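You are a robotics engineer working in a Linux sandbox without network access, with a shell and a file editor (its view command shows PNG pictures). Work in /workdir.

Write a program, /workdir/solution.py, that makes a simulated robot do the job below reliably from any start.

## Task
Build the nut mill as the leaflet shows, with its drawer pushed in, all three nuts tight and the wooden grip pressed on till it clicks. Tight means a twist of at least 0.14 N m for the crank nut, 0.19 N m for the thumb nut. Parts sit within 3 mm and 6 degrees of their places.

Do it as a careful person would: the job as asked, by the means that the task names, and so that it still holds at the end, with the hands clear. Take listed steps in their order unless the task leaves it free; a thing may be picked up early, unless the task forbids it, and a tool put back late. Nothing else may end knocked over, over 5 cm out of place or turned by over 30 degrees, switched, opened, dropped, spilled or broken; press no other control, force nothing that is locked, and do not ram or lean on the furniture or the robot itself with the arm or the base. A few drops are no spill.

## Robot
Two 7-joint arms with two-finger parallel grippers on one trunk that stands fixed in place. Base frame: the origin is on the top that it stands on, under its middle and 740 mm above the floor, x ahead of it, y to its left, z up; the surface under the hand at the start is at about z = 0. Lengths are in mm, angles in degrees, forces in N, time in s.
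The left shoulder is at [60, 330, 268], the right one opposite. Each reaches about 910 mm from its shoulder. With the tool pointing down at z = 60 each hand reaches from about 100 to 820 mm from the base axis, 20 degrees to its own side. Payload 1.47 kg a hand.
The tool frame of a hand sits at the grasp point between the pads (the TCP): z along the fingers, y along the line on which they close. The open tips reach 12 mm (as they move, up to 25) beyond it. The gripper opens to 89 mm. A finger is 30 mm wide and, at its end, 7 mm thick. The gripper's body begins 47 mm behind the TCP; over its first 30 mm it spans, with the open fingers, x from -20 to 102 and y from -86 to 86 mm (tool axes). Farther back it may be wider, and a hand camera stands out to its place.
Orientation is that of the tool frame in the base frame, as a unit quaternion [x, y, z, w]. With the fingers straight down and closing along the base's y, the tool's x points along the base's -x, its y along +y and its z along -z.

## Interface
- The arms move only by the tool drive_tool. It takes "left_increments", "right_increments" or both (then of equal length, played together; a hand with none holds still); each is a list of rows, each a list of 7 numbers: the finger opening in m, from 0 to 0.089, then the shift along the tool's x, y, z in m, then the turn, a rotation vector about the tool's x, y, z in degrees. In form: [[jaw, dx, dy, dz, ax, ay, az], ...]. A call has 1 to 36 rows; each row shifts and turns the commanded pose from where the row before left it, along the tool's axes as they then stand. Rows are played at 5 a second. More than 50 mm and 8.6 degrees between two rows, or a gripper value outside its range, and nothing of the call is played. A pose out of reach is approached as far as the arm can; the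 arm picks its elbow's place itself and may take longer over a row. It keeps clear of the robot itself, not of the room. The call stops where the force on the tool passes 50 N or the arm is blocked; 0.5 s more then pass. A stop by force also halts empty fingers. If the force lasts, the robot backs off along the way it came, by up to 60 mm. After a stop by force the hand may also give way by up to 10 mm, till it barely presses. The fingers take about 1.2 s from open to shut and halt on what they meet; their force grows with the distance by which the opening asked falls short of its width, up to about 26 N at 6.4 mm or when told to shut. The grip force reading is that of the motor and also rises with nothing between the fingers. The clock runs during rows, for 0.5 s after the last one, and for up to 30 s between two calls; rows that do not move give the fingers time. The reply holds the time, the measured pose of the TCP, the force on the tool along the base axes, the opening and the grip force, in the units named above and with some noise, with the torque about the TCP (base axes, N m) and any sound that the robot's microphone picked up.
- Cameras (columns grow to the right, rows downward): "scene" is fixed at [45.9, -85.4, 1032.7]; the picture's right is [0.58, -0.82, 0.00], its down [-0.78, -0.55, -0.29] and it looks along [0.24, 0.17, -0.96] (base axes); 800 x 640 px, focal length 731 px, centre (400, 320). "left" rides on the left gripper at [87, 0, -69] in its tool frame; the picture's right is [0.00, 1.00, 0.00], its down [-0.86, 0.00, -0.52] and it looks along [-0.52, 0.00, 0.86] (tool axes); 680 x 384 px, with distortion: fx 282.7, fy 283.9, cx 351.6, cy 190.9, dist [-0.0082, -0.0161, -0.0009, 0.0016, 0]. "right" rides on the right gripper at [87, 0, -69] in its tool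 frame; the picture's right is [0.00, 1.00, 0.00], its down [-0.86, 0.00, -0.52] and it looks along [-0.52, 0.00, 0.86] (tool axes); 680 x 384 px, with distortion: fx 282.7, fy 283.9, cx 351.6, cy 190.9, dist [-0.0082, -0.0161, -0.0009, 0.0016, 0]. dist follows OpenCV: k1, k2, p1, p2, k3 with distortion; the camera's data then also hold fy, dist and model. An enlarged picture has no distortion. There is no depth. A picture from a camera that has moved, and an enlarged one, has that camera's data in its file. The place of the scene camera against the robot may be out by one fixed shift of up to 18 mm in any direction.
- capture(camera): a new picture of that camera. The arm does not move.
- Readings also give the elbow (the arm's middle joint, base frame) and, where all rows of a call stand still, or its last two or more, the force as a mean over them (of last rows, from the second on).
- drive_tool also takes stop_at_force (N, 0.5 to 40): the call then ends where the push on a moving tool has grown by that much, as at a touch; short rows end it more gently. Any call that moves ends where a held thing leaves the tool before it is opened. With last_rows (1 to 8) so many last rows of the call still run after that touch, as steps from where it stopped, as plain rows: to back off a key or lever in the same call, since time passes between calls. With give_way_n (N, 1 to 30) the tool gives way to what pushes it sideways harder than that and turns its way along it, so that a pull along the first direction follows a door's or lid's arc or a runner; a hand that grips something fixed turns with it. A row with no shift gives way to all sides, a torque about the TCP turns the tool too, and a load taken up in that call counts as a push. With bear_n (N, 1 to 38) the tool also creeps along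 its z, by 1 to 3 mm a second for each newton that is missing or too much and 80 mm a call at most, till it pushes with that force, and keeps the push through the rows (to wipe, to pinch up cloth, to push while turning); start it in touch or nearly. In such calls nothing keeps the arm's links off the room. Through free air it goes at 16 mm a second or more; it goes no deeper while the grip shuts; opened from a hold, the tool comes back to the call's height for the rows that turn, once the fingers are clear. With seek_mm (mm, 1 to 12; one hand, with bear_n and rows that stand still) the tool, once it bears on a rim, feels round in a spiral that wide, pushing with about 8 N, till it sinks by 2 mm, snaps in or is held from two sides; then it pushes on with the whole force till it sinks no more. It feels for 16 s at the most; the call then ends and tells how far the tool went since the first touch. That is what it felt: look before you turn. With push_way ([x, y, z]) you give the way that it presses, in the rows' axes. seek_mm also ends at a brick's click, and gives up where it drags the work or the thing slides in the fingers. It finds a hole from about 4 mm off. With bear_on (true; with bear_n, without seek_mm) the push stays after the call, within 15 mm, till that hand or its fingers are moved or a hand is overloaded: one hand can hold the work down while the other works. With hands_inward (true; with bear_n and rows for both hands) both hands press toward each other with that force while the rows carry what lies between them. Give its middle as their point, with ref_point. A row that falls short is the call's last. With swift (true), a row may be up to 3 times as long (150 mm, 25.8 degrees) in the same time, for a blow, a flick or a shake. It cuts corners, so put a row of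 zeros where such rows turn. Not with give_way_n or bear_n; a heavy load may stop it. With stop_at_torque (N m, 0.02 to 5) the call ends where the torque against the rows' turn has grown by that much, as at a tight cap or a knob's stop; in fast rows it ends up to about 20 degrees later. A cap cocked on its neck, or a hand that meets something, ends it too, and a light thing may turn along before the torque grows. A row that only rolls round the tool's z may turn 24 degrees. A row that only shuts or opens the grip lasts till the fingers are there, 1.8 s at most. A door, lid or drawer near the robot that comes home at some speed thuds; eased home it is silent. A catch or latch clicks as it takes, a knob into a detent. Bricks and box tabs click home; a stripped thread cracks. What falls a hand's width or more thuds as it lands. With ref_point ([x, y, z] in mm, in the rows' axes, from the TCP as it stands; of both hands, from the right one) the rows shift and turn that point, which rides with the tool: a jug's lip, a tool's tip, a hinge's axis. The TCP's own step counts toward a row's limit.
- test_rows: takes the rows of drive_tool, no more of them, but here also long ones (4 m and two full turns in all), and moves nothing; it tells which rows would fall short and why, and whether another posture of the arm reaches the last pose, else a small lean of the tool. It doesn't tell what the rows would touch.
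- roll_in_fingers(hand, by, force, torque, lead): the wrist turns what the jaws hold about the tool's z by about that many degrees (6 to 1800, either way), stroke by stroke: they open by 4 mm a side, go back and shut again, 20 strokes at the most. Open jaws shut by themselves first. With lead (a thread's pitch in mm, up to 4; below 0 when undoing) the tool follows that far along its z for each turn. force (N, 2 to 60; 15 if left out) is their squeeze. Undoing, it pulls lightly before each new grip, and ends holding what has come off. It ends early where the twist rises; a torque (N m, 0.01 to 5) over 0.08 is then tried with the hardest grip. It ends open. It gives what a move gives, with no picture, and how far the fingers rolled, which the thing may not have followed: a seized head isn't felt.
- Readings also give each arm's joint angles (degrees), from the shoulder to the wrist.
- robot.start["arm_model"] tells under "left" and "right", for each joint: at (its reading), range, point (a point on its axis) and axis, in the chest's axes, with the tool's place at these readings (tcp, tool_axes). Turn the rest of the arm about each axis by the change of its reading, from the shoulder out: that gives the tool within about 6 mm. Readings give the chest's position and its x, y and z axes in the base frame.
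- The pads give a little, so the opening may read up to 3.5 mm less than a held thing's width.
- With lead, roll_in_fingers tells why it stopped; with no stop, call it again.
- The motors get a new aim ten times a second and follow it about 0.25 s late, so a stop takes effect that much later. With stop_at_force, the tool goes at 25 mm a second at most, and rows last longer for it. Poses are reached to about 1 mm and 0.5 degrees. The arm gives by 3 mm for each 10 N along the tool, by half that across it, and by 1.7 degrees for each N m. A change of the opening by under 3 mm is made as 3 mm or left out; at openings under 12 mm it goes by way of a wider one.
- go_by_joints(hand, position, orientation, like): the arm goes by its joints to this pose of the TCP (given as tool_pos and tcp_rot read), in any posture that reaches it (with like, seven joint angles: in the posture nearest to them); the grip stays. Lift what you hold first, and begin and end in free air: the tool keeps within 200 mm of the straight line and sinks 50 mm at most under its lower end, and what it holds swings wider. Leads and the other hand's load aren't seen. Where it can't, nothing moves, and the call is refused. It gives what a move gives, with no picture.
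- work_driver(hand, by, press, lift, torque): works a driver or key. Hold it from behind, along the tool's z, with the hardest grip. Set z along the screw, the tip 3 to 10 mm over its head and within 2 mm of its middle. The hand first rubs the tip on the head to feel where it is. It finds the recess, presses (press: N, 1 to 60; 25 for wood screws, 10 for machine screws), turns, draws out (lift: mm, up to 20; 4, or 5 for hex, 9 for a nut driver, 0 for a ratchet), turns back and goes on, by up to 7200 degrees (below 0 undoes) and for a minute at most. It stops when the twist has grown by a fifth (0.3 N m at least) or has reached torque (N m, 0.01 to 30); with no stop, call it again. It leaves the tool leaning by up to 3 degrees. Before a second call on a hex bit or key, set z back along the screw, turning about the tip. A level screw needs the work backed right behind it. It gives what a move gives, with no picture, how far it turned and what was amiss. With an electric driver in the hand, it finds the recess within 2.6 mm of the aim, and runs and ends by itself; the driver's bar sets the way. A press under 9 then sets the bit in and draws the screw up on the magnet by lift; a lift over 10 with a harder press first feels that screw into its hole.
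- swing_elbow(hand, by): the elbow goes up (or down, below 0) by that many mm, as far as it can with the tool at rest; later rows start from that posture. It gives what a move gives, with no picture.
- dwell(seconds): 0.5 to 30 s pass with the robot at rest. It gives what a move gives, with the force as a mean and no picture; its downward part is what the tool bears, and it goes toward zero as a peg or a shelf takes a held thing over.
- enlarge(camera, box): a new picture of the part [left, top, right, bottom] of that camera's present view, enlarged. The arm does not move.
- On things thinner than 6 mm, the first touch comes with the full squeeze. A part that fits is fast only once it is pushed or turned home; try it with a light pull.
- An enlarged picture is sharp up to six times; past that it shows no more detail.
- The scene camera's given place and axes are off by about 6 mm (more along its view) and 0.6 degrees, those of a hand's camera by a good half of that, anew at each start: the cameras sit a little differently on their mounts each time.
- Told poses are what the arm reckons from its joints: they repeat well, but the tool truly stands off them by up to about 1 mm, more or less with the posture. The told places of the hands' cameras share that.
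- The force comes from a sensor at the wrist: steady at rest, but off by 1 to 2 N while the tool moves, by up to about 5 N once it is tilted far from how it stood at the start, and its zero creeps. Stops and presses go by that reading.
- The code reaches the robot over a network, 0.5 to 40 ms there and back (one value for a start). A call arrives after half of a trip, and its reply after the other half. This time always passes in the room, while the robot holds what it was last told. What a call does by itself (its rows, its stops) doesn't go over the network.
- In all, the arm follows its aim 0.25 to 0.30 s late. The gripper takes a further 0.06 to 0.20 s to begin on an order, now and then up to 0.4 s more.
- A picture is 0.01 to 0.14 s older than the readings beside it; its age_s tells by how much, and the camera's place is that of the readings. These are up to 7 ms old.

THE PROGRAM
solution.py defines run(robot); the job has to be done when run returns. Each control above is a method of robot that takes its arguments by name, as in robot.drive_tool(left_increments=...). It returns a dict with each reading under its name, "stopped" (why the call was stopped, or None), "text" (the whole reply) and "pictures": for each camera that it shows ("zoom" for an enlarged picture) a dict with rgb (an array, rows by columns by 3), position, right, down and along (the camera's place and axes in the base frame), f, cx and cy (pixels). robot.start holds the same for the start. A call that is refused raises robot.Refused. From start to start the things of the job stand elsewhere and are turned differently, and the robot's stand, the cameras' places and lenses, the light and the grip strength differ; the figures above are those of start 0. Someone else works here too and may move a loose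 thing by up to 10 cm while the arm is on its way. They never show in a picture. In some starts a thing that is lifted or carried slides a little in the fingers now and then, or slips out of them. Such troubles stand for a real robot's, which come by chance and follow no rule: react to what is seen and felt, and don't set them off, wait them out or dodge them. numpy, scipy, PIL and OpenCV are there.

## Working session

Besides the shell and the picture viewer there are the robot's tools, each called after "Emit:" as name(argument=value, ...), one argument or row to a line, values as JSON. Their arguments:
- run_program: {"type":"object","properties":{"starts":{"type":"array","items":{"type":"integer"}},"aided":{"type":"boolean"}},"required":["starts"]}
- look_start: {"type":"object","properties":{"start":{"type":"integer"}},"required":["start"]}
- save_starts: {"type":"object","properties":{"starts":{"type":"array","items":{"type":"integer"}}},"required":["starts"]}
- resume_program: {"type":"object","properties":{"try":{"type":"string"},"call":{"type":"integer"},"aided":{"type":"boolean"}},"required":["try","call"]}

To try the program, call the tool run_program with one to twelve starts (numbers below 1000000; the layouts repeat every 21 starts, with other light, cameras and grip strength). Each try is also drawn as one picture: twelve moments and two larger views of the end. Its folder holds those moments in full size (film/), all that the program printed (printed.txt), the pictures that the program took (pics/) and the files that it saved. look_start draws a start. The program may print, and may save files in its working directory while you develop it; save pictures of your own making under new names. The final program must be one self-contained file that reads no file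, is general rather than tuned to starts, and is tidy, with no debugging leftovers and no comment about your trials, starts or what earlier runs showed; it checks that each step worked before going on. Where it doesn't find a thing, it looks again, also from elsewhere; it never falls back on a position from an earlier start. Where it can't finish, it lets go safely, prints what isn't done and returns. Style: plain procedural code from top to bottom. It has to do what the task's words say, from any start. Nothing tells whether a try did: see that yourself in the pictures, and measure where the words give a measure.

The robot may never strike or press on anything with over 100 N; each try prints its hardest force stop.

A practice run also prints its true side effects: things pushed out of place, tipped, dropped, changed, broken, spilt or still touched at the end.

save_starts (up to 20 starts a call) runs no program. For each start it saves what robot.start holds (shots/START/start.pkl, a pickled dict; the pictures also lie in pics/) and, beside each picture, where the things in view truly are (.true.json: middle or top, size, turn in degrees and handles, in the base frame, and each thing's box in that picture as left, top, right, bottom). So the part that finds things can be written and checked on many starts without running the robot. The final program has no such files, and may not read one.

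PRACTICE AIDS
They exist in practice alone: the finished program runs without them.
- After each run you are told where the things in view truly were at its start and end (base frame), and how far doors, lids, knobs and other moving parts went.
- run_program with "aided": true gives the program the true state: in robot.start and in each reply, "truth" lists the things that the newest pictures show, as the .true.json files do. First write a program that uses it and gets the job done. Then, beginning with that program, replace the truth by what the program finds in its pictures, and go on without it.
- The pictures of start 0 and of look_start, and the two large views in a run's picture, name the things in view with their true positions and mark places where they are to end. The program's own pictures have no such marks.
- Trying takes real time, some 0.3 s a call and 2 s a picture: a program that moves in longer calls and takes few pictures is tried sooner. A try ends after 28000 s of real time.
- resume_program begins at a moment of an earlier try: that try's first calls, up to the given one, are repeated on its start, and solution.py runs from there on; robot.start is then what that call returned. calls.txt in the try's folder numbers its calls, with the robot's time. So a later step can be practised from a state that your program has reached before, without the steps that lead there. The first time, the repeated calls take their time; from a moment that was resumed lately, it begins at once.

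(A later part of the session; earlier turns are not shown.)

```bash
cd /workdir; cat src/30_fitting.py src/35_colours.py src/40_hands.py
```

```text
# ---------------------------------------------------------------------------------------------
# Fitting shapes to pictures
# ---------------------------------------------------------------------------------------------

def project(view, points):
    """Pixels and depths of points."""
    q = (np.asarray(points, float) - view['pose'][:3, 3]) @ view['pose'][:3, :3]
    depth = np.maximum(q[..., 2], 1e-3)
    return view['centre'] + view['f'] * q[..., :2] / depth[..., None], depth


def onto_level(view, pixels, z=0):
    """Where the rays of pixels meet the level z."""
    flat = (np.asarray(pixels, float) - view['centre']) / view['f']
    rays = np.concatenate([flat, np.ones_like(flat[..., :1])], -1) @ view['pose'][:3, :3].T
    eye = view['pose'][:3, 3]
    return eye + rays * (z - eye[2]) / np.minimum(rays[..., 2:], -1e-3)


def in_picture(view, pixels, border=2):
    size = np.array(view['rgb'].shape[1::-1])
    return ((pixels >= border) & (pixels <= size - 1 - border)).all(-1)


def sample(image, pixels):
    """Image values at an array (rows by columns by 2) of pixels."""
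    grid = np.ascontiguousarray(pixels, np.float32)
    return cv2.remap(image, grid, None, cv2.INTER_LINEAR, borderMode=cv2.BORDER_REPLICATE)


def cropped(view, points):
    """The part of the view that holds the points."""
    pixels, size = project(view, points)[0], np.array(view['rgb'].shape[1::-1])
    (x0, y0), (x1, y1) = (pixels.min(0) - 12).clip(0, size - 9).astype(int), (pixels.max(0) + 12).clip(9, size).astype(int)
    return dict(view, rgb=view['rgb'][y0:y1, x0:x1], centre=view['centre'] - (x0, y0), slopes={}, colours=None)


def slopes(view, blur):
    """The picture's colour gradient as a tensor (xx, xy, yy), in contrast per edge."""
    blur = 2 ** (round(2 * np.log2(max(blur, 1))) / 2)
    if blur not in view['slopes']:
        tone = cv2.GaussianBlur(np.sqrt(view['rgb'] / view['light'] + 0.01).astype(np.float32), (0, 0), blur)
        tone = 2.5 * tone - 1.5 * tone.mean(2, keepdims=True)
        gx, gy = (cv2.Scharr(tone, -1, *d) * np.float32(2.5 * blur / 32) for d in ((1, 0), (0, 1)))
        view['slopes'][blur] = np.dstack([(gx * gx).mean(2), (gx * gy).mean(2), (gy * gy).mean(2)])
    return view['slopes'][blur]


def edge_strength(view, pixels, normals, blur):
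    """Contrast across edges, from 0 to 1; pixels has a row for each normal."""
    xx, xy, yy = np.moveaxis(sample(slopes(view, blur), pixels), -1, 0)
    nx, ny = normals[:, :1], normals[:, 1:]
    across = (xx * nx * nx + 2 * xy * nx * ny + yy * ny * ny).clip(0)
    return (np.sqrt(across) - 1.5 * np.sqrt((xx + yy - across).clip(0))).clip(0)


def visible_edges(form, pose, view, others=()):
    """The shape's edge points that the view shows, with their pixels, normals and depths."""
    eye = view['pose'][:3, 3]
    members = [(form, pose)] + [(part, pose @ seat) for part, seat in form.get('fitted', ())]
    edges = [(np.vstack([part['edges'], *outlines(part, carry(inverse(at), eye))]), at) for part, at in members]
    points = np.vstack([carry(at, some[:, :3]) for some, at in edges])
    tangents = np.vstack([some[:, 3:] @ at[:3, :3].T for some, at in edges])
    pixels, depth = project(view, points)
    along = (project(view, points + 0.1 * tangents)[0] - pixels) * depth[:, None] / view['f']
    length = np.linalg.norm(along, axis=1)
    keep = in_picture(view, pixels, 4) & (length > 0.02) & (depth > 20)
    keep[keep] = ~hidden(points[keep], eye, [*members, *others])
    keep[keep] = ~hidden(points[keep], eye, view['screens'], -1.5)
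    return points[keep], pixels[keep], along[keep, ::-1] * [1, -1] / length[keep, None], depth[keep]


def edge_misses(form, pose, view, span, others=()):
    """For each edge point: itself, the way in space across it, the picture's offset, a weight, a pixel's size."""
    points, pixels, normals, depth = visible_edges(form, pose, view, others)
    if len(points) < 3:
        return np.zeros((0, 3)), np.zeros((0, 3)), *np.zeros((3, 0))
    scale = view['f'] / depth
    span = max(span, 2 / np.median(scale))
    steps = np.linspace(-1.5 * span, 1.5 * span, 37)
    probes = pixels[:, None] + steps[:, None] * (normals * scale[:, None])[:, None]
    strength = edge_strength(view, probes, normals, span * np.median(scale) / 8)
    left, mid, right = strength[:, :-2], strength[:, 1:-1], strength[:, 2:]
    worth = ((mid > left) & (mid >= right)) * mid / (mid + 0.06) * np.exp(-(steps[1:-1] / span) ** 2)
    pick = np.arange(len(points)), worth.argmax(1)
    bend = np.minimum(left[pick] - 2 * mid[pick] + right[pick], -1e-9)
    offset = steps[1:-1][pick[1]] + (steps[1] - steps[0]) * ((left[pick] - right[pick]) / (2 * bend)).clip(-1, 1)
    slant = (normals * (pixels - view['centre'])).sum(1) / view['f']
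    weight = (worth[pick] > 0) * mid[pick] ** 2 / (mid[pick] ** 2 + 0.03 ** 2)
    return points, np.c_[normals, -slant] @ view['pose'][:3, :3].T, offset, weight, 1 / scale


def fit(form, pose, views, play, spans=(2, 1, 0.6, 0.4, 0.3), others=()):
    """Draws the shape onto the pictures' edges.

    play tells how far it may shift along and turn about the base's axes (six standard deviations).
    Gives the pose and the share of its edges that the pictures bear out.
    """
    play, moved, match = np.maximum(play, 1e-4), np.zeros(6), 0.0
    for span in spans:
        points, ways, offset, weight, pixel = map(np.concatenate, zip(*(
            edge_misses(form, pose, view, span, others) for view in views)))
        if len(points) < 12:
            return pose, 0.0
        rates = np.c_[ways, np.radians(np.cross(points - pose[:3, 3], ways))]
        step, miss = robust_step(rates, offset, weight, max(span, np.median(pixel)), play, moved)
        moved += step
        pose = pose_at(pose[:3, 3] + step[:3], spin(step[3:]) @ pose[:3, :3])
        match = np.mean(weight * np.exp(-(miss / np.hypot(0.3, 0.7 * pixel)) ** 2))
    return pose, match


def robust_step(rates, offset, weight, span, play, moved):
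    """Least squares that discounts stray edges and leans on the play; gives the step and what is left."""
    step = np.zeros(len(play))
    for width in (span, span / 2, span / 3, span / 3):
        trust = weight / (1 + ((offset - rates @ step) / width) ** 2) ** 2 * 300 / len(offset)
        step = np.linalg.solve(rates.T @ (trust[:, None] * rates) + np.diag(play ** -2.0),
                               rates.T @ (trust * offset) - moved / play ** 2)
    return step, offset - rates @ step


def sweep(form, poses, views, shifts, grain, others=()):
    """The best of the poses, each tried at all the shifts (about grain apart), and its score."""
    best, found = -1.0, poses[0]
    for pose in poses:
        total, count = np.zeros(len(shifts)), 8
        for view in views:
            points, _, normals, depth = visible_edges(form, pose, view, others)
            if len(points) > 8:
                some = slice(None, None, len(points) // 200 + 1)
                pixels = project(view, points[some, None] + shifts)[0]
                strength = edge_strength(view, pixels, normals[some], 0.6 * grain * view['f'] / np.median(depth))
                total += (strength / (strength + 0.06) * in_picture(view, pixels)).sum(0)
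                count += len(pixels)
        if total.max() / count > best:
            best, found = total.max() / count, shifted(pose, shifts[total.argmax()])
    return found, best


def level_grid(reach, grain):
    steps = np.arange(-round(reach / grain), round(reach / grain) + 1) * grain
    return np.array([(x, y, 0) for x in steps for y in steps if np.hypot(x, y) <= reach + grain / 2], float)


# ---------------------------------------------------------------------------------------------
# Colours
# ---------------------------------------------------------------------------------------------

TABLE, PALE, GREEN, RED, WOOD, BRASS, DARK = range(7)
TABLE_RGB = np.array([0.65, 0.82, 0.97])
# Red and blue over green, as logarithms, for all colours but the last.
HUES = np.array([(-0.22, 0.16), (0, 0), (-0.4, -0.17), (0.8, -0.05), (0.3, -0.35), (0.15, -0.8)], np.float32)
COLOUR_OF = {'body': GREEN, 'drawer': WOOD, 'ring': DARK, 'shaft': DARK, 'hopper': BRASS, 'spacer': DARK,
             'bar': GREEN, 'thumb nut': BRASS, 'bush': PALE, 'collar': PALE, 'crank': RED, 'crank nut': DARK,
             'grip': WOOD, 'board': WOOD, 'leaflet': PALE}


def light_in(rgb):
    """What white looks like in a picture, told from the blue table in it."""
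    tones = np.log(cv2.blur(rgb, (5, 5))[::4, ::4].reshape(-1, 3) + 1.0)
    tones = tones[tones[:, 1] > 3.4]
    hues = tones - tones[:, 1:2]
    table = hues[:, 2] > np.percentile(hues[:, 2], 88)
    for _ in range(4):
        table = np.linalg.norm(hues - np.median(hues[table], 0), axis=1) < 0.08
    return (np.exp(np.median(tones[table], 0)) / TABLE_RGB).astype(np.float32)


def colours(view):
    """The colour of each pixel."""
    if view.get('colours') is None:
        red, green, blue = np.moveaxis(np.log(cv2.GaussianBlur(view['rgb'] / view['light'], (0, 0), 0.7) + 0.03), -1, 0)
        nearest = np.argmin([(red - green - u) ** 2 + (blue - green - v) ** 2 for u, v in HUES], 0)
        dark = (green < -0.85) & (nearest <= PALE) | (green < -2.3)
        view['colours'] = np.where(dark, DARK, nearest).astype(np.uint8)
    return view['colours']


def silhouette(view, things, margin=0):
    """The pixels that the (shape, pose) pairs cover, grown by a margin."""
    mask = np.zeros(view['rgb'].shape[:2], np.uint8)
    for form, pose in things:
        for solid in form['solids']:
            if 'outer' in solid:
                points = np.vstack([rim(r + margin, z + dz, *solid['axis'])[::3, :3]
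                                    for r, z in solid['outer'] for dz in (-margin, margin)])
                points = carry(pose, points)
            else:
                points = corners(solid, pose, margin)
            pixels, depth = project(view, points)
            if (depth > 5).sum() > 2:
                cv2.fillConvexPoly(mask, cv2.convexHull(pixels[depth > 5].round().astype(np.int32)), 1)
    return mask > 0


def pick_out(view, image, points, outside):
    """The image's pixels at the points; those that the view misses get the outside value."""
    pixels, depth = project(view, points)
    inside = in_picture(view, pixels, 0) & (depth > 20)
    columns, rows = np.moveaxis(np.where(inside[..., None], pixels + 0.5, 0).astype(int), -1, 0)
    return np.where(inside, image[rows, columns], outside)
# ---------------------------------------------------------------------------------------------
# The hands
# ---------------------------------------------------------------------------------------------

HANDS = ('left', 'right')
WIDEST = 89


def call(work, control, **arguments):
    """Works one of the robot's controls and notes what it reads, hears and loses on the way."""
    reply = getattr(work['robot'], control)(**arguments)
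    if 'left_tool_pos' in reply:
        work['readings'] = reply
    work['heard'] += ' '.join(line for line in reply['text'].splitlines() if line.startswith('heard'))
    for hand in HANDS:
        name = held_by(work, hand)
        if name and ('left the tool' in (reply.get('stopped') or '') or opening_of(work, hand) < 4):
            del work['things'][name]
            raise RuntimeError(f'the {name} has slipped out of the {hand} hand')
    return reply


def tool_pose(work, hand):
    readings = work['readings']
    return pose_at(readings[hand + '_tool_pos'], Rotation.from_quat(readings[hand + '_tcp_rot']).as_matrix())


def tool_axes(heading, pitch=0):
    """Fingers down, with the camera toward the heading; the pitch leans the wrist away from it."""
    return spin((0, 0, heading)) @ np.diag([1, -1, -1]) @ spin((0, pitch, 0))


def finger_reach(opening):
    """How far the finger tips stand beyond the grasp point."""
    return np.interp(opening, (0, 30, 45, 60, 76, 89), (25, 24.7, 23.6, 21.5, 17.5, 12))


def finger_blocks(opening):
    tip, pad, bulge = finger_reach(opening), opening / 2, 57 + opening / 3
    solids = []
    for half, thick, z0, z1 in ((15.5, 7.5, tip - 10, tip), (16, 12, tip - 41, tip - 10),
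                                (14, 30, tip - 56, tip - 41), (14, bulge - pad, -90, tip - 56)):
        solids += [block(-half, half, pad, pad + thick, z0, z1), block(-half, half, -pad - thick, -pad, z0, z1)]
    return solids


def hand_shape(opening):
    body = [block(-25, 25, -52, 52, -80, -47), block(-38, 38, -52, 52, -150, -80), block(-57, -30, -16, 16, -122, -78)]
    camera = [block(70, 108, -16, 16, -102, -63), block(30, 95, -12, 12, -132, -90)]
    return shape(finger_blocks(opening) + body + camera + [lathe([(46, -295), (46, -150)])])


def between(start, end, step, turn=8):
    """Poses along the straight way to the end, at most step and turn apart."""
    shift, twist = end[:3, 3] - start[:3, 3], spin_of(start[:3, :3].T @ end[:3, :3])
    count = int(max(np.linalg.norm(shift) / step, np.linalg.norm(twist) / turn)) + 1
    return [pose_at(start[:3, 3] + shift * t, start[:3, :3] @ spin(twist * t)) for t in np.arange(1, count + 1) / count]


def rows_through(work, hand, poses):
    rows, at = [], tool_pose(work, hand)
    for pose in poses:
        change, at = inverse(at) @ pose, pose
        rows.append([work['jaw'][hand] / 1000, *(change[:3, 3] / 1000).tolist(), *spin_of(change[:3, :3]).tolist()])
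    return rows


def drive(work, hand, poses, **options):
    """Takes the tool through the poses, as far as the arm stays off the walls; tells why it stopped early, if it did."""
    gaps = wall_gaps(work, hand, joints_of(work, hand), poses)
    count = np.cumprod(gaps[1:] > min(6, gaps[0] - 2)).sum()
    rows = rows_through(work, hand, poses[:count])
    for first in range(0, count, 36):
        reply = call(work, 'drive_tool', **{hand + '_increments': rows[first:first + 36]}, **options)
        if reply['stopped']:
            return reply['stopped']
    if count < len(poses): log('   WALL guard', gaps)
    return None if count == len(poses) else 'a wall is in the way'


def go_straight(work, hand, pose, step=20, **options):
    return drive(work, hand, between(tool_pose(work, hand), pose, step) + [pose], **options)


def settle(work, hand, pose, within=0.25):
    """Corrects what the arm has fallen short of the pose in free air."""
    for _ in range(5):
        miss = inverse(tool_pose(work, hand)) @ pose
        if np.linalg.norm(miss[:3, 3]) < within and np.linalg.norm(spin_of(miss[:3, :3])) < 1.5 * within:
            break
        go_straight(work, hand, pose)


def set_jaw(work, hand, opening):
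    work['jaw'][hand] = float(np.clip(opening, 0, WIDEST))
    drive(work, hand, [tool_pose(work, hand)] * 2)


def opening_of(work, hand):
    return work['readings'][hand + '_opening']


def push_to(work, hand, pose, force):
    """Goes straight to the pose, or till it feels that force; gives how far short it ends."""
    way = pose[:3, 3] - tool_pose(work, hand)[:3, 3]
    go_straight(work, hand, pose, 4.5, stop_at_force=force)
    return (pose[:3, 3] - tool_pose(work, hand)[:3, 3]) @ way / max(np.linalg.norm(way), 0.1)


def rise(work, hand, height):
    go_straight(work, hand, shifted(tool_pose(work, hand), height * UP), 12)
```

```bash
cd /workdir; cat src/43_things.py src/50_looking.py
```

```text
# ---------------------------------------------------------------------------------------------
# What is known of the things: each stands at a pose, sits on another, or is in a hand
# ---------------------------------------------------------------------------------------------

def pose_of(work, name):
    thing = work['things'][name]
    if 'hand' in thing:
        return tool_pose(work, thing['hand']) @ thing['in hand']
    return pose_of(work, thing['on']) @ thing['seat'] if 'on' in thing else thing['pose']


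def note_pose(work, name, pose, doubt=0):
    parent = work['things'].get(name, {}).get('on')
    place = {'on': parent, 'seat': inverse(pose_of(work, parent)) @ pose} if parent else {'pose': pose}
    work['things'][name] = dict(place, doubt=doubt)


def riders(work, name):
    return [other for other, thing in work['things'].items() if thing.get('on') == name]


def built(work, name):
    return name in riders(work, 'body')


def loose_parts(work):
    return [name for name in PARTS if 'pose' in work['things'].get(name, {})]


def held_by(work, hand):
    return next((name for name, thing in work['things'].items() if thing.get('hand') == hand), None)


def hold_on(work, name):
    """The pose of the tool in the axes of the part that it holds."""
    return inverse(work['things'][name]['in hand'])


def form_of(work, name):
    """A thing's shape, together with the parts that sit on it."""
    return dict(shape_of(name), fitted=[(shape_of(other), work['things'][other]['seat']) for other in riders(work, name)])


def things_near(work, place, name):
    """The shapes and poses of the things that may hide some of the named one at that place."""
    return [(shape_of(other), pose_of(work, other)) for other in work['things'] if other not in (name, *riders(work, name))
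            and distance_to(shape_of(other), carry(inverse(pose_of(work, other)), [place]))[0] < 130]


def neighbours(work, name):
    return things_near(work, pose_of(work, name)[:3, 3], name)


def obstacles(work, leave_out=()):
    """Points (x, y, z, doubt) on everything that stands on the table."""
    points = [work['clutter']]
    for name, thing in work['things'].items():
        if name not in leave_out and 'hand' not in thing:
            skin = carry(pose_of(work, name), surface(shape_of(name)))
            points.append(np.c_[skin, np.full(len(skin), thing['doubt'])])
    return np.vstack(points)
# ---------------------------------------------------------------------------------------------
# Looking with the hands' cameras
# ---------------------------------------------------------------------------------------------

LEVEL_PLAY = np.array([1, 1, 0, 0, 0, 1.0])


def camera_axes(picture):
    return Rotation.from_matrix(np.array([picture[key] for key in ('right', 'down', 'along')]).T).as_matrix()


def camera_of(work, hand, pose):
    """The hand's camera with the tool at that pose, as a view."""
    picture = work['robot'].start['pictures'][hand]
    return {'pose': pose @ work['mount'][hand] @ work['lens'][hand], 'f': picture['f'], 'rgb': picture['rgb'],
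            'centre': np.array([picture['cx'], picture['cy']])}


def enlarged(work, hand, box):
    """A part of the hand camera's picture, as a view."""
    pose = tool_pose(work, hand)
    picture = call(work, 'enlarge', camera=hand, box=[int(value) for value in box])['pictures']['zoom']
    stand = pose_at(pose[:3, 3], camera_axes(picture))
    fingers = shape(finger_blocks(opening_of(work, hand)))
    return {'rgb': picture['rgb'], 'f': picture['f'], 'centre': np.array([picture['cx'], picture['cy']]) - 0.5,
            'hand': hand, 'stand': stand, 'pose': stand @ work['lens'][hand], 'slopes': {},
            'light': work['light'][hand], 'screens': [(fingers, pose)]}


def look(work, hand, points):
    """A view from the hand's camera, enlarged to the points."""
    camera = camera_of(work, hand, tool_pose(work, hand))
    size = np.array(camera['rgb'].shape[1::-1])
    pixels = project(camera, points)[0].clip(0, size)
    share = np.clip(((np.ptp(pixels, axis=0) + 12) / size).max(), 1 / 6, 1)
    corner = np.clip((pixels.min(0) + pixels.max(0) - share * size) / 2, 0, size * (1 - share))
    return enlarged(work, hand, (*corner, *corner + share * size))


def lens_matrix(view):
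    return np.array([[view['f'], 0, view['centre'][0]], [0, view['f'], view['centre'][1]], [0, 0, 1]])


def joined(whole, quarters):
    """The whole view at twice its size, with the enlarged quarters laid over it."""
    view = dict(whole, f=2 * whole['f'], centre=2 * whole['centre'] + 0.5, rgb=cv2.resize(whole['rgb'], None, fx=2, fy=2))
    for quarter in quarters:
        warp = lens_matrix(view) @ view['pose'][:3, :3].T @ quarter['pose'][:3, :3] @ np.linalg.inv(lens_matrix(quarter))
        cv2.warpPerspective(quarter['rgb'], warp, view['rgb'].shape[1::-1], view['rgb'], borderMode=cv2.BORDER_TRANSPARENT)
    return view


def look_wide(work, hand):
    """All that the hand's camera shows, in detail."""
    height, width = work['robot'].start['pictures'][hand]['rgb'].shape[:2]
    boxes = np.array([(x, y, x + 0.54, y + 0.54) for y in (0, 0.46) for x in (0, 0.46)]) * (width, height, width, height)
    return joined(enlarged(work, hand, (0, 0, width, height)), [enlarged(work, hand, box) for box in boxes])


def find_near(form, pose, views, reach, swing=0, others=(), play=LEVEL_PLAY):
    """Fits a shape that is at most reach and swing (about the vertical) from the pose."""
    poses = [pose_at(pose[:3, 3], spin((0, 0, yaw)) @ pose[:3, :3]) for yaw in spread(-swing, swing, 2.5)]
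    grain = max(0.5, reach / 10)
    pose = sweep(form, poses, views, level_grid(reach, grain), grain, others)[0]
    return fit(form, pose, views, play * 2, (2 * grain, 1, 0.6, 0.4, 0.3), others)


def calibrate(work, hand, names, views):
    """Finds how the camera sits on the hand, from views of some things from several sides."""
    views, marks, weights = [view for view in views if view['hand'] == hand], [], []
    for number, name in enumerate(names):
        form, rough, others = form_of(work, name), pose_of(work, name), neighbours(work, name)
        for view in views:
            view = cropped(view, corners(form, rough, 15))
            if len(visible_edges(form, rough, view, others)[0]) > len(form['edges']) / 5:
                pose, match = find_near(form, rough, [view], 18, 2.5, others, np.array([2, 2, 2, 0.3, 0.3, 2]))
                points, ways, offset, weight, pixel = edge_misses(form, pose, view, 0.4, others)
                sights = points + ways * offset[:, None] - view['pose'][:3, 3]
                planes = ways - sights * ((ways * sights).sum(1) / (sights * sights).sum(1))[:, None]
                marks.append((number, view['stand'], carry(inverse(pose), points), planes @ view['pose'][:3, :3]))
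                weights.append(weight * (match > 0.2) / np.hypot(0.7, pixel) ** 2)
    if len(marks) < 3:
        return False

    def guess(x):
        poses = [pose_of(work, name) for name in names]
        return (work['lens'][hand] @ pose_at(x[:3], spin(x[3:6])),
                [shifted(pose, (dx, dy, 0)) @ turned((0, 0, yaw)) for pose, (dx, dy, yaw) in zip(poses, x[6:].reshape(-1, 3))])

    def misses(x):
        lens, poses = guess(x)
        return np.concatenate([(carry(inverse(stand @ lens) @ poses[number], points) * planes).sum(1)
                               for number, stand, points, planes in marks])

    play = np.array([3, 3, 3, 0.15, 0.15, 0.15] + [0.3 + 10 * work['things'][name]['doubt'] for name in names for _ in range(3)])
    x = np.zeros(len(play))
    for span in (24, 10, 4, 1.5, 0.8):
        rates = np.array([misses(x) - misses(x + 0.01 * way) for way in np.eye(len(x))]).T / 0.01
        x += robust_step(rates, misses(x), np.concatenate(weights), span, play, x)[0]
    work['lens'][hand], poses = guess(x)
    for name, pose in zip(names, poses):
        note_pose(work, name, pose)
    for view in views:
        view['pose'] = view['stand'] @ work['lens'][hand]
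    return True


def measure(work, hand, name, reach=6, swing=0, least=0.16):
    """Looks at a standing thing from where the hand is and corrects its pose; tells whether it is there."""
    kind, form, rough, others = kind_of(name), form_of(work, name), pose_of(work, name), neighbours(work, name)
    views = [look(work, hand, corners(form, rough, reach + 10))]
    swing *= kind not in ROUND or tilt_of(rough) % 179 > 30
    play = np.array([1, 1, 1, 2, 2, 2]) if name == 'crank' else LEVEL_PLAY * (1, 1, 1, 1, 1, swing > 0)
    offers = []
    for start in [rough, half_turned(kind, rough)] if name == 'drawer' and not built(work, name) else [rough]:
        pose, match = find_near(form, start, views, reach, swing, others, play)
        offers.append((match * (built(work, name) or colour_match(kind, pose, views)), pose))
    score, pose = max(offers, key=lambda offer: offer[0])
    log('   measure', name, P(pose), 'moved', (pose - rough)[:3, 3], '%.1f' % wrap(yaw_of(pose) - yaw_of(rough)), 'score', ['%.2f' % o[0] for o in offers])
    if score > least:
        note_pose(work, name, pose)
    return score > least


def expect(work, hand, name, reach=5, swing=0):
    if not measure(work, hand, name, reach, swing):
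        raise RuntimeError(f'the {name} is not where it was')


def note_held(work, hand, name):
    """Notes where the part sits between the fingers that have just shut on it, and how it looks there."""
    form, tool, pose = shape_of(name), tool_pose(work, hand), pose_of(work, name)
    view = look(work, hand, corners(form, pose, 12))
    pose, match = fit(form, pose, [view], np.array([0.4, 0.4, 0.2, 0.3, 0.3, 0.7]))
    log('   held', name, tool[:3, :3].T @ (pose - pose_of(work, name))[:3, 3], '%.2f' % match)
    points, ways, offset, weight, _ = edge_misses(form, pose, view, 0.6)
    points = points + ways * (offset / (ways * ways).sum(1))[:, None]
    tangents = np.cross(ways, points - view['pose'][:3, 3])
    edges = np.c_[carry(inverse(pose), points), tangents / np.linalg.norm(tangents, axis=1)[:, None] @ pose[:3, :3]]
    work['things'][name].update({'in hand': inverse(tool) @ pose, 'looks': dict(form, solids=[], edges=edges[weight > 0.4])})


def has_slid(work, hand, name):
    """Tells whether the part has moved between the fingers, and notes where it is then."""
    forms, rough, tool = (work['things'][name]['looks'], shape_of(name)), pose_of(work, name), tool_pose(work, hand)
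    views = [look(work, hand, corners(forms[0], rough, 12))]
    pads = tool @ pose_at((0, 0, finger_reach(opening_of(work, hand)) - 7))
    slips = [pads @ turned((0, angle, 0)) @ inverse(pads) @ rough for angle in range(-15, 16, 3)]
    offers = [fit(forms[0], rough, views, np.full(6, 0.4), (0.8, 0.5, 0.3))[0]]
    for form in forms:
        for reach in (5, 10):
            pose = sweep(form, slips, views, level_grid(reach, 0.7)[:, (0, 2, 1)] @ tool[:3, :3].T, 0.7)[0]
            offers.append(fit(form, pose, views, np.full(6, 2.0), (1, 0.6, 0.4, 0.3))[0])

    def way(pose):
        return np.linalg.norm(corners(forms[0], pose) - corners(forms[0], rough), axis=1).mean()

    def worth(pose):
        return sum(fit(form, pose, views, np.full(6, 0.03), (0.3,))[1] for form in forms) - 0.16 * (way(pose) > 1) - way(pose) / 50

    pose = max(offers, key=worth)
    log('   slid?', name, tool[:3, :3].T @ (middle_of(forms[0], pose) - middle_of(forms[0], rough)), tool[:3, :3].T @ spin_of(pose[:3, :3] @ rough[:3, :3].T), ['%.2f' % worth(p) for p in offers], truth_of(work, name))
    if way(pose) > 1:
        work['things'][name]['in hand'] = inverse(tool) @ pose
    return way(pose) > 1
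```

```bash
cd /workdir; cat src/55_finding.py src/58_survey.py
```

```text
# ---------------------------------------------------------------------------------------------
# Finding things in wide views
# ---------------------------------------------------------------------------------------------

CELL = 5
LYING_TILT = {'grip': 82, 'hopper': 73, 'shaft': 96}
# The ways in which the parts that are not round may lie after a fall.
FALLEN = {'shaft': [(0, tilt, 0) for tilt in (84, 96, 106)], 'bar': [(90, 0, 0), (0, 9, 0)],
          'crank': [(90, 0, 0), (-90, 0, 0), (0, 194, 0)], 'drawer': [(0, 90, 0), (0, -90, 0), (-90, 0, 0), (0, 180, 0)]}
# Things that look much the same after half a turn, and the point that they turn about.
HALF_TURNS = {'drawer': (0, 9.8, 18.5), 'crank': (37.5, 0, 5), 'board': (0, 0, 0)}


def half_turned(kind, pose):
    pivot = pose_at(carry(pose, HALF_TURNS[kind]))
    return pivot @ turned((0, 0, 180)) @ inverse(pivot) @ pose


def stances(kind, fallen):
    """Rotations in which a part comes to rest."""
    turns = [(0, 0, 0)] + [(0, tilt, 0) for tilt in (-14, 12) if kind == 'crank']
    if kind == 'grip' or fallen and kind in ROUND:
        turns.append((0, LYING_TILT.get(kind, 90), 0))
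    if fallen and kind in ROUND and kind not in TWO_FACED:
        turns.append((0, 180, 0))
    return [spin(turn) for turn in turns + FALLEN.get(kind, []) * fallen]


def level_cells(low, high, z=0):
    return np.stack(np.meshgrid(*map(np.arange, low, high, (CELL, CELL)), [z], indexing='ij'), -1)[:, :, 0]


def unexplained(work, view, margin=2.5, but=()):
    """Colours of the pixels that no known thing, but for the named ones, accounts for; the rest is -1."""
    known = [(shape_of(name), pose_of(work, name)) for name in work['things'] if name not in but]
    return np.where(silhouette(view, view['screens'] + known, margin), -1, colours(view).astype(np.int8))


def relief(work):
    """A view from far above that has the heights of the low things for its picture."""
    view = {'pose': pose_at((400, 0, 1e6), tool_axes(0)), 'f': 5e5, 'centre': np.array([300, 600]), 'rgb': np.zeros((1200, 600))}
    for name in work['things']:
        for solid in shape_of(name)['solids']:
            piece = shape([solid]), pose_of(work, name)
            top = extent(*piece)[1][2]
            if top < 100:
                view['rgb'] = np.maximum(view['rgb'], top * silhouette(view, [piece], -2))
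    return view


def grounded(ground, form, pose, shifts):
    """The level shifts, each with the rise that has the shape rest on the relief."""
    skin = carry(pose, surface(form)[::len(surface(form)) // 150 + 1])[:, None] + shifts
    rises = (pick_out(ground, ground['rgb'], skin, 0) - skin[..., 2]).max(0).clip(-carry(pose, surface(form))[:, 2].min())
    return shifts + np.outer(rises, UP)


def likely_places(kind, cells, views, images, count):
    """The cells that show the kind's colour in most views."""
    hits, seen = np.zeros((2, *cells.shape[:2]), np.float32)
    for view, image in zip(views, images):
        colour = pick_out(view, image, cells, -1)
        hits += colour == COLOUR_OF[kind]
        seen += colour >= 0
    size = np.mean((SHAPES[kind]['high'] - SHAPES[kind]['low'])[:2]) / CELL
    share = (hits / (seen + 0.5)) ** 2
    heat = cv2.GaussianBlur(share, (0, 0), 0.3 * size) - cv2.GaussianBlur(share, (0, 0), 0.8 * size)
    if size < 10:
        heat -= cv2.GaussianBlur(share, (0, 0), 1.2 * size)
    places, least = [], max(0.01, 0.1 * heat.max())
    while len(places) < count and heat.max() > least:
        row, column = np.unravel_index(heat.argmax(), heat.shape)
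        places.append(cells[row, column])
        cv2.circle(heat, (int(column), int(row)), int(0.6 * size) + 1, 0, -1)
    return places


def best_views(views, form, place, others):
    """The views that show best what may stand at the place, cut down to it."""
    reach = np.linalg.norm(form['high'] - form['low']) / 2 + 12
    box = place + np.array([(x, y, z) for x in (-reach, 0, reach) for y in (-reach, 0, reach) for z in (3, form['high'][2])])
    core, worth = (box + box.mean(0)) / 2, []
    for view in views:
        pixels, depth = project(view, core)
        shown = in_picture(view, pixels) & ~hidden(core, view['pose'][:3, 3], [*view['screens'], *others])
        worth.append(shown.mean() ** 2 * view['f'] / depth.mean())
    return [cropped(views[i], box) for i in np.argsort(worth)[::-1][:4] if worth[i] > 0.3 * max(worth)]


def colour_share(form, pose, colour, views):
    """How much of the shape's outline is filled with that colour."""
    hits = total = 0
    for view in views:
        inside = silhouette(view, [(form, pose)], -1) & ~silhouette(view, view['screens'])
        hits, total = hits + (colours(view)[inside] == colour).sum(), total + inside.sum()
    return hits / (total + 20)


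def colour_match(kind, pose, views):
    """How well the colours suit a part at that pose, from 0 to 1."""
    share = colour_share(SHAPES[kind], pose, COLOUR_OF[kind], views)
    knob = shape(SHAPES['drawer']['solids'][-1:])
    knob_seen = colour_share(knob, pose, BRASS, views) - colour_share(knob, pose, TABLE, views) if kind == 'drawer' else 1
    return min(1, (4 if kind in ('collar', 'shaft') else 2) * share) * np.clip(0.7 + 0.8 * knob_seen, 0.2, 1)


def rated(kind, form, pose, views, others, span=2):
    """The pose drawn onto the views, after its score."""
    play = np.array([3, 3, 3, 5, 5, 5]) if kind == 'crank' else 3 * LEVEL_PLAY
    pose, match = fit(form, pose, views, play, (1.5 * span, span, 2, 1.2, 0.8), others)
    return match * colour_match(kind, pose, views), pose


def try_at(work, kind, form, place, views, fallen):
    """The pose near the place in which the thing suits the views best, after its score."""
    others = things_near(work, place, None)
    views = best_views(views, form, place, others)
    size = np.linalg.norm((form['high'] - form['low'])[:2])
    grain, offers = max(1.5, size / 35), [(0, None)]
    for axes in stances(kind, fallen) if views else ():
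        yaws = range(0, 180 if kind == 'body' else 360, 8 if size > 80 else 15) if kind not in ROUND or abs(axes[2, 2]) < 0.9 else [0]
        poses = [resting(form, spin((0, 0, yaw)) @ axes, place) for yaw in yaws]
        pose = sweep(form, poses, views[:2], level_grid(8 + size / 8, grain), grain, others)[0]
        offers.append(rated(kind, form, pose, views, others, 2 * grain))
        if kind in HALF_TURNS:
            offers.append(rated(kind, form, half_turned(kind, offers[-1][1]), views, others))
        if kind in ('body', 'board'):
            offers += [rated(kind, form, find_near(form, pose, views, 26, 5, others)[0], views, others) for _, pose in offers[1:]]
    return max(offers, key=lambda offer: offer[0])


def offers_for(work, kind, form, views, images, fallen=False):
    """Poses in which such a thing may rest, after their scores."""
    low, high = work['table']
    if 'body' in work['things']:
        middle = pose_of(work, 'body')[:2, 3]
        low, high = np.maximum(low, middle - 700), np.minimum(high, middle + 700)
    height = {'body': 55, 'board': 8, 'crank': 12, 'grip': 14, 'spacer': 30}.get(kind, 0.8 * form['high'][2])
    cells = level_cells(low, high, min(height, 12) if fallen else height)
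    places = likely_places(kind, cells, views, images, 3 if np.ptp(form['edges'][:, :2]) > 80 else 10)
    return [try_at(work, kind, form, place * (1, 1, 0), views, fallen) for place in places]


def still_there(work, name, views):
    """Whether the views show the thing where it was last."""
    form, pose, others = form_of(work, name), pose_of(work, name), neighbours(work, name)
    views = best_views(views, form, middle_of(form, pose) - UP * form['high'][2] / 2, others)
    score, found = rated(kind_of(name), form, pose, views, others) if views else (0, pose)
    log('   still there', name, '%.2f' % score, gap_between(pose, found))
    if score > 0.15:
        note_pose(work, name, found, 1)
    return score > 0.15


def overlaps(work, name, pose):
    """Whether a thing at that pose would take the room of another part."""
    form = shape_of(name)
    return any(np.mean(distance_to(shape_of(other), carry(inverse(pose_of(work, other)) @ pose, surface(form))) < 2) > 0.3
               or distance_to(form, carry(inverse(pose), [middle_of(shape_of(other), pose_of(work, other))]))[0] < 0
               for other in work['things'] if other in PARTS)


def missing_part(work, kind):
    return next((name for name in PARTS if kind_of(name) == kind and name not in work['things']), None)


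def find_parts(work, views, fallen):
    """Adds the missing parts that the views show; gives the offers (score, pose, kind) that are too faint for that."""
    kinds = sorted({kind_of(name) for name in PARTS if name not in work['things']})
    images = [unexplained(work, view) for view in views] if kinds else []
    offers = [(*offer, kind) for kind in kinds for offer in offers_for(work, kind, SHAPES[kind], views, images, fallen)]
    for score, pose, kind in sorted(offers, key=lambda offer: -offer[0]):
        name = missing_part(work, kind)
        if name and score > 0.22 and not overlaps(work, name, pose):
            note_pose(work, name, pose, 2)
            log('   found', name, P(pose), '%.2f' % score)
    return [offer for offer in offers if 0.06 < offer[0] <= 0.22]


def find_stand(work, name, views):
    """Finds the mill's body or the board, with the parts that sit on it."""
    things = work['things']
    if name in things and still_there(work, name, views):
        return
    if name in things:
        group = {other: things.pop(other) for other in (*riders(work, name), name)}
    else:
        group = {part: {'on': name, 'seat': seat, 'doubt': 2} for part, seat in ON_BOARD.items() if name == 'board'}
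    form = dict(SHAPES[name], fitted=[(shape_of(part), thing['seat']) for part, thing in group.items() if part != name])
    offers = offers_for(work, name, form, views, [unexplained(work, view) for view in views])
    score, pose = max(offers, key=lambda offer: offer[0], default=(0, None))
    log('   found', name, pose is not None and P(pose), '%.2f' % score)
    if score > 0.08 or name in group:
        things.update(group)
    if score <= 0.08:
        raise RuntimeError(f'the {name} is not to be seen')
    if name == 'body' and name in group and pose[:3, 0] @ group[name]['pose'][:3, 0] < 0:
        pose = pose @ turned((0, 0, 180))
    note_pose(work, name, pose, 2)


def find_table(work, views):
    """Sets the bounds of the top that the views show; walls are taken to stand on them."""
    cells = level_cells((-100, -1000), (1000, 1200))
    blue = sum(pick_out(view, colours(view), cells, -1) == TABLE for view in views) > 0
    blue = cv2.morphologyEx(blue.astype(np.uint8), cv2.MORPH_OPEN, np.ones((7, 7)))
    labels, sizes = cv2.connectedComponentsWithStats(blue)[1:3]
    points = cells[np.isin(labels, 1 + np.flatnonzero(sizes[1:, 4] > 400))][:, :2]
    arms = np.vstack([arm_cloud(work, hand) for hand in HANDS])
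    low, high = (arms[:, :2] - arms[:, 3:] + 10).min(0), (arms[:, :2] + arms[:, 3:] - 10).max(0)
    points = np.vstack([points, (points[0, 0], low[1]), high])
    work['table'] = np.array([points.min(0), points.max(0)])


def find_leaflets(work, views):
    form, (near, far) = SHAPES['leaflet'], work['table']
    shifts = np.array([(x, y, 0) for x in np.arange(far[0] - 150, far[0] - 60, 6) for y in np.arange(near[1], far[1], 6)])
    inner, outer = form['edges'][::4, :3] * (0.94, 0.95, 0.9) + (0, 0, 12), form['edges'][::4, :3] * (1.1, 1.05, 1)
    for name in ('leaflet 1', 'leaflet 2'):
        scores = np.zeros(len(shifts))
        for view in views:
            a, b = (pick_out(view, colours(view), shifts[:, None] + points, -1) for points in (inner, outer))
            scores += ((a == PALE) & (b == TABLE)).sum(1) - (a == TABLE).sum(1)
        place = shifts[scores.argmax()]
        near_views = [cropped(view, corners(form, pose_at(place), 20)) for view in views]
        pose, match = fit(form, pose_at(place), near_views, 10 * LEVEL_PLAY, (12, 6, 3, 2))
        log('   leaflet', P(pose), match, scores.max())
        if match > 0.12 and scores.max() > 20:
            note_pose(work, name, pose, 3)
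        shifts = shifts[np.abs(shifts[:, 1] - place[1]) > 400]


def find_clutter(work, views):
    """Points on whatever else stands on the table: what several views show in front of it, and none as bare."""
    (x0, y0), (x1, y1) = work['table']
    top, images = shape([block(x0 + 15, x1 - 15, y0 + 15, y1 - 15, 0, 0)]), []
    for view in views:
        rows, columns = np.indices(view['rgb'].shape[:2])[:, ::4, ::4]
        inside = buried(top, onto_level(view, np.dstack([columns, rows])).reshape(-1, 3), -0.1).reshape(rows.shape)
        shadows = (colours(view) == DARK) & (unexplained(work, view, 14) < 0)
        images.append((unexplained(work, view, 4) > TABLE) & ~shadows & (cv2.resize(np.uint8(inside), view['rgb'].shape[1::-1]) > 0))
    cells = level_cells(*work['table'])
    height = np.zeros(cells.shape[:2], np.float32)
    for z in range(3, 125, 8):
        votes, spots = np.zeros(height.size), np.arange(height.size)
        for view, image in zip(views, images):
            points = cells.reshape(-1, 3)[spots] + (0, 0, z)
            votes[spots] += pick_out(view, image, points, False)
            bare = pick_out(view, colours(view), points, -1) == TABLE
            votes[spots[bare]], spots = 0, spots[~bare]
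        solid = cv2.morphologyEx(np.uint8(votes >= (2 if z < 90 else 3)).reshape(height.shape), cv2.MORPH_OPEN, np.ones((2, 2)))
        height[solid > 0] = z + 5
    work['height'] = height
    lowest = cv2.erode(height, np.ones((3, 3)))
    work['clutter'] = np.array([(*cells[i, j, :2], z, 4) for i, j in np.argwhere(height)
                                for z in np.arange(height[i, j], lowest[i, j] - 1, -8)]).reshape(-1, 4)
# ---------------------------------------------------------------------------------------------
# Surveying the table
# ---------------------------------------------------------------------------------------------

# Where the left hand looks from (x, y, heading, pitch); the right one mirrors them.
STATIONS = ((400, 100, -34, 0), (420, 100, -34, 40), (450, 330, 0, 40), (400, 560, 25, 30), (340, 520, 25, 0), (390, 330, 0, 0))


def begin(robot):
    """All that the program knows, as it stands at the start."""
    start = robot.start
    work = {'robot': robot, 'readings': start, 'things': {}, 'heard': '', 'surveys': 0, 'tried': set(), 'builder': None,
            'clutter': np.zeros((0, 4)), 'kept free': np.zeros((0, 4)), 'table': None,
            'jaw': {}, 'shoulder': {}, 'ranges': {}, 'mount': {}, 'lens': {}, 'light': {}}
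    note_pose(work, 'mast', np.eye(4))
    for hand, base in zip(HANDS, ('arm base 1', 'arm base 2')):
        tool, picture = tool_pose(work, hand), start['pictures'][hand]
        axes = camera_axes(picture)
        work['jaw'][hand] = WIDEST
        work['shoulder'][hand] = np.add(start['chest position'], start['arm_model'][hand]['point'][0])
        work['ranges'][hand] = np.array(start['arm_model'][hand]['range'])
        work['mount'][hand] = pose_at(axes=tool[:3, :3].T @ axes)
        work['lens'][hand] = pose_at(axes.T @ (picture['position'] - tool[:3, 3]))
        work['light'][hand] = light_in(picture['rgb'])
        note_pose(work, base, flat_pose(*work['shoulder'][hand][:2]), 9)
    return work


def tour(work):
    """Wide views of the whole table, from somewhat different places each time."""
    views, dice = [], np.random.default_rng(work['surveys'])
    if work['table'] is None:
        views = [look_wide(work, hand) for hand in HANDS]
        find_table(work, views)
    else:
        for hand in HANDS:
            park(work, hand)
    for hand in HANDS[::-1]:
        if not held_by(work, hand):
            work['jaw'][hand] = WIDEST
        for place in STATIONS:
            change = dice.uniform(-1, 1, 4) * (40, 60, 25, 10) * (work['surveys'] > 0)
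            if travel(work, hand, station(hand, *(place + change))):
                views.append(look_wide(work, hand))
        park(work, hand)
    work['surveys'] += 1
    return views


def go_to_see(work, hand, points, heading, place):
    """Turns the camera toward the heading, at a place that is told from the points' top and turns with it."""
    top, cloud = np.append(points[:, :2].mean(0), points[:, 2].max()), obstacles(work)
    poses = [pose_at(top + spin((0, 0, heading)) @ place + higher * UP, tool_axes(heading)) for higher in (0, 60, 120)]
    return any(awkwardness(work, hand, pose, work['jaw'][hand], cloud) < 5 and travel(work, hand, pose) for pose in poses)


def look_from(work, hand, name, heading, place):
    box = corners(shape_of(name), pose_of(work, name), 8)
    return look(work, hand, box) if go_to_see(work, hand, box, heading, place) else None


def fly_round(work, hand):
    """Views of the mill from above, with the camera on different sides and at two heights."""
    out = bearing(pose_of(work, 'body')[:3, 3] - work['shoulder'][hand])
    places = ((-40, 0, 50), (0, 40, 110), (-60, -30, 50), (0, -40, 110), (20, 0, 50))
    views = [look_from(work, hand, 'body', out + roll, place) for roll, place in zip((-140, -70, 0, 70, 140), places)]
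    return [view for view in views if view]


def find_front(work, hand):
    """Turns the body's axes so that the side with the slot, which bears bright letters, is at -y."""
    pose, turn = pose_of(work, 'body'), yaw_of(tool_pose(work, hand))
    sides = [(side, yaw_of(pose) + 90 * side + aside) for aside in (0, 25, -25, 50, -50) for side in (-1, 1)]
    for side, heading in sorted(sides[:2], key=lambda option: abs(wrap(option[1] - turn))) + sides[2:]:
        view = look_from(work, hand, 'body', heading, (105, 0, 40))
        if view:
            letters = np.stack(np.meshgrid(np.r_[-65:-35, 35:65], [54 * side], np.r_[24:37], indexing='ij'), -1)[:, 0]
            red = sample(view['rgb'], project(view, carry(pose, letters))[0])[..., 0] / view['light'][0] + 0.02
            contrast = np.percentile(red, 93) / np.percentile(red, 30)
            log('   front', side, contrast)
            if (contrast > 1.9) == (side > 0):
                note_pose(work, 'body', pose @ turned((0, 0, 180)))
            return
    raise RuntimeError('neither side of the mill can be looked at')


def set_up(work, views):
    """Chooses the hand that builds, and calibrates both cameras."""
    mill = pose_of(work, 'body')[:3, 3]
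    builder = min(HANDS, key=lambda hand: np.linalg.norm(mill - work['shoulder'][hand]))
    find_leaflets(work, views)
    calibrate(work, builder, ['body', 'board'], views + fly_round(work, builder))
    calibrate(work, other_hand(builder), ['body', 'board'], views)
    find_leaflets(work, views)
    find_front(work, builder)
    work['builder'] = builder
    log('   lens', *(work['lens'][h][:3, 3] for h in HANDS), 'body', P(pose_of(work, 'body')), 'table', work['table'].ravel())


def seen_from_near(work, name):
    """Whether a hand's camera, brought near, shows the part where it is thought to be."""
    box = corners(shape_of(name), pose_of(work, name))
    for hand in sorted(HANDS, key=lambda hand: np.linalg.norm(box[0] - work['shoulder'][hand])):
        out = bearing(box[0] - work['shoulder'][hand])
        park(work, other_hand(hand))
        for roll, ahead in ((0, -30), (100, -30), (-100, -30), (0, 100)):
            if go_to_see(work, hand, box, out + roll, (ahead, 0, 70)):
                return measure(work, hand, name, 8, 10, 0.33)
    return False


def check_offers(work, offers):
    """Looks closely at the best few faint offers for each part that is missing."""
    checked = []
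    for _, pose, kind in sorted(offers, key=lambda offer: -offer[0]):
        name = missing_part(work, kind)
        if name and checked.count(name) < 3 and not overlaps(work, name, pose):
            checked.append(name)
            note_pose(work, name, pose, 4)
            if not seen_from_near(work, name):
                del work['things'][name]


def survey(work):
    """Looks the whole table over and brings all that is known of it up to date."""
    views = tour(work)
    if not work['builder']:
        find_table(work, views)
    find_stand(work, 'body', views)
    find_stand(work, 'board', views)
    if not work['builder']:
        set_up(work, views)
    for name in loose_parts(work) + riders(work, 'board'):
        if not still_there(work, name, views):
            del work['things'][name]
    offers = find_parts(work, views, False) + find_parts(work, views, True)
    find_clutter(work, views)
    if any(missing_part(work, kind) for _, _, kind in offers):
        check_offers(work, offers)
        find_clutter(work, views)
```

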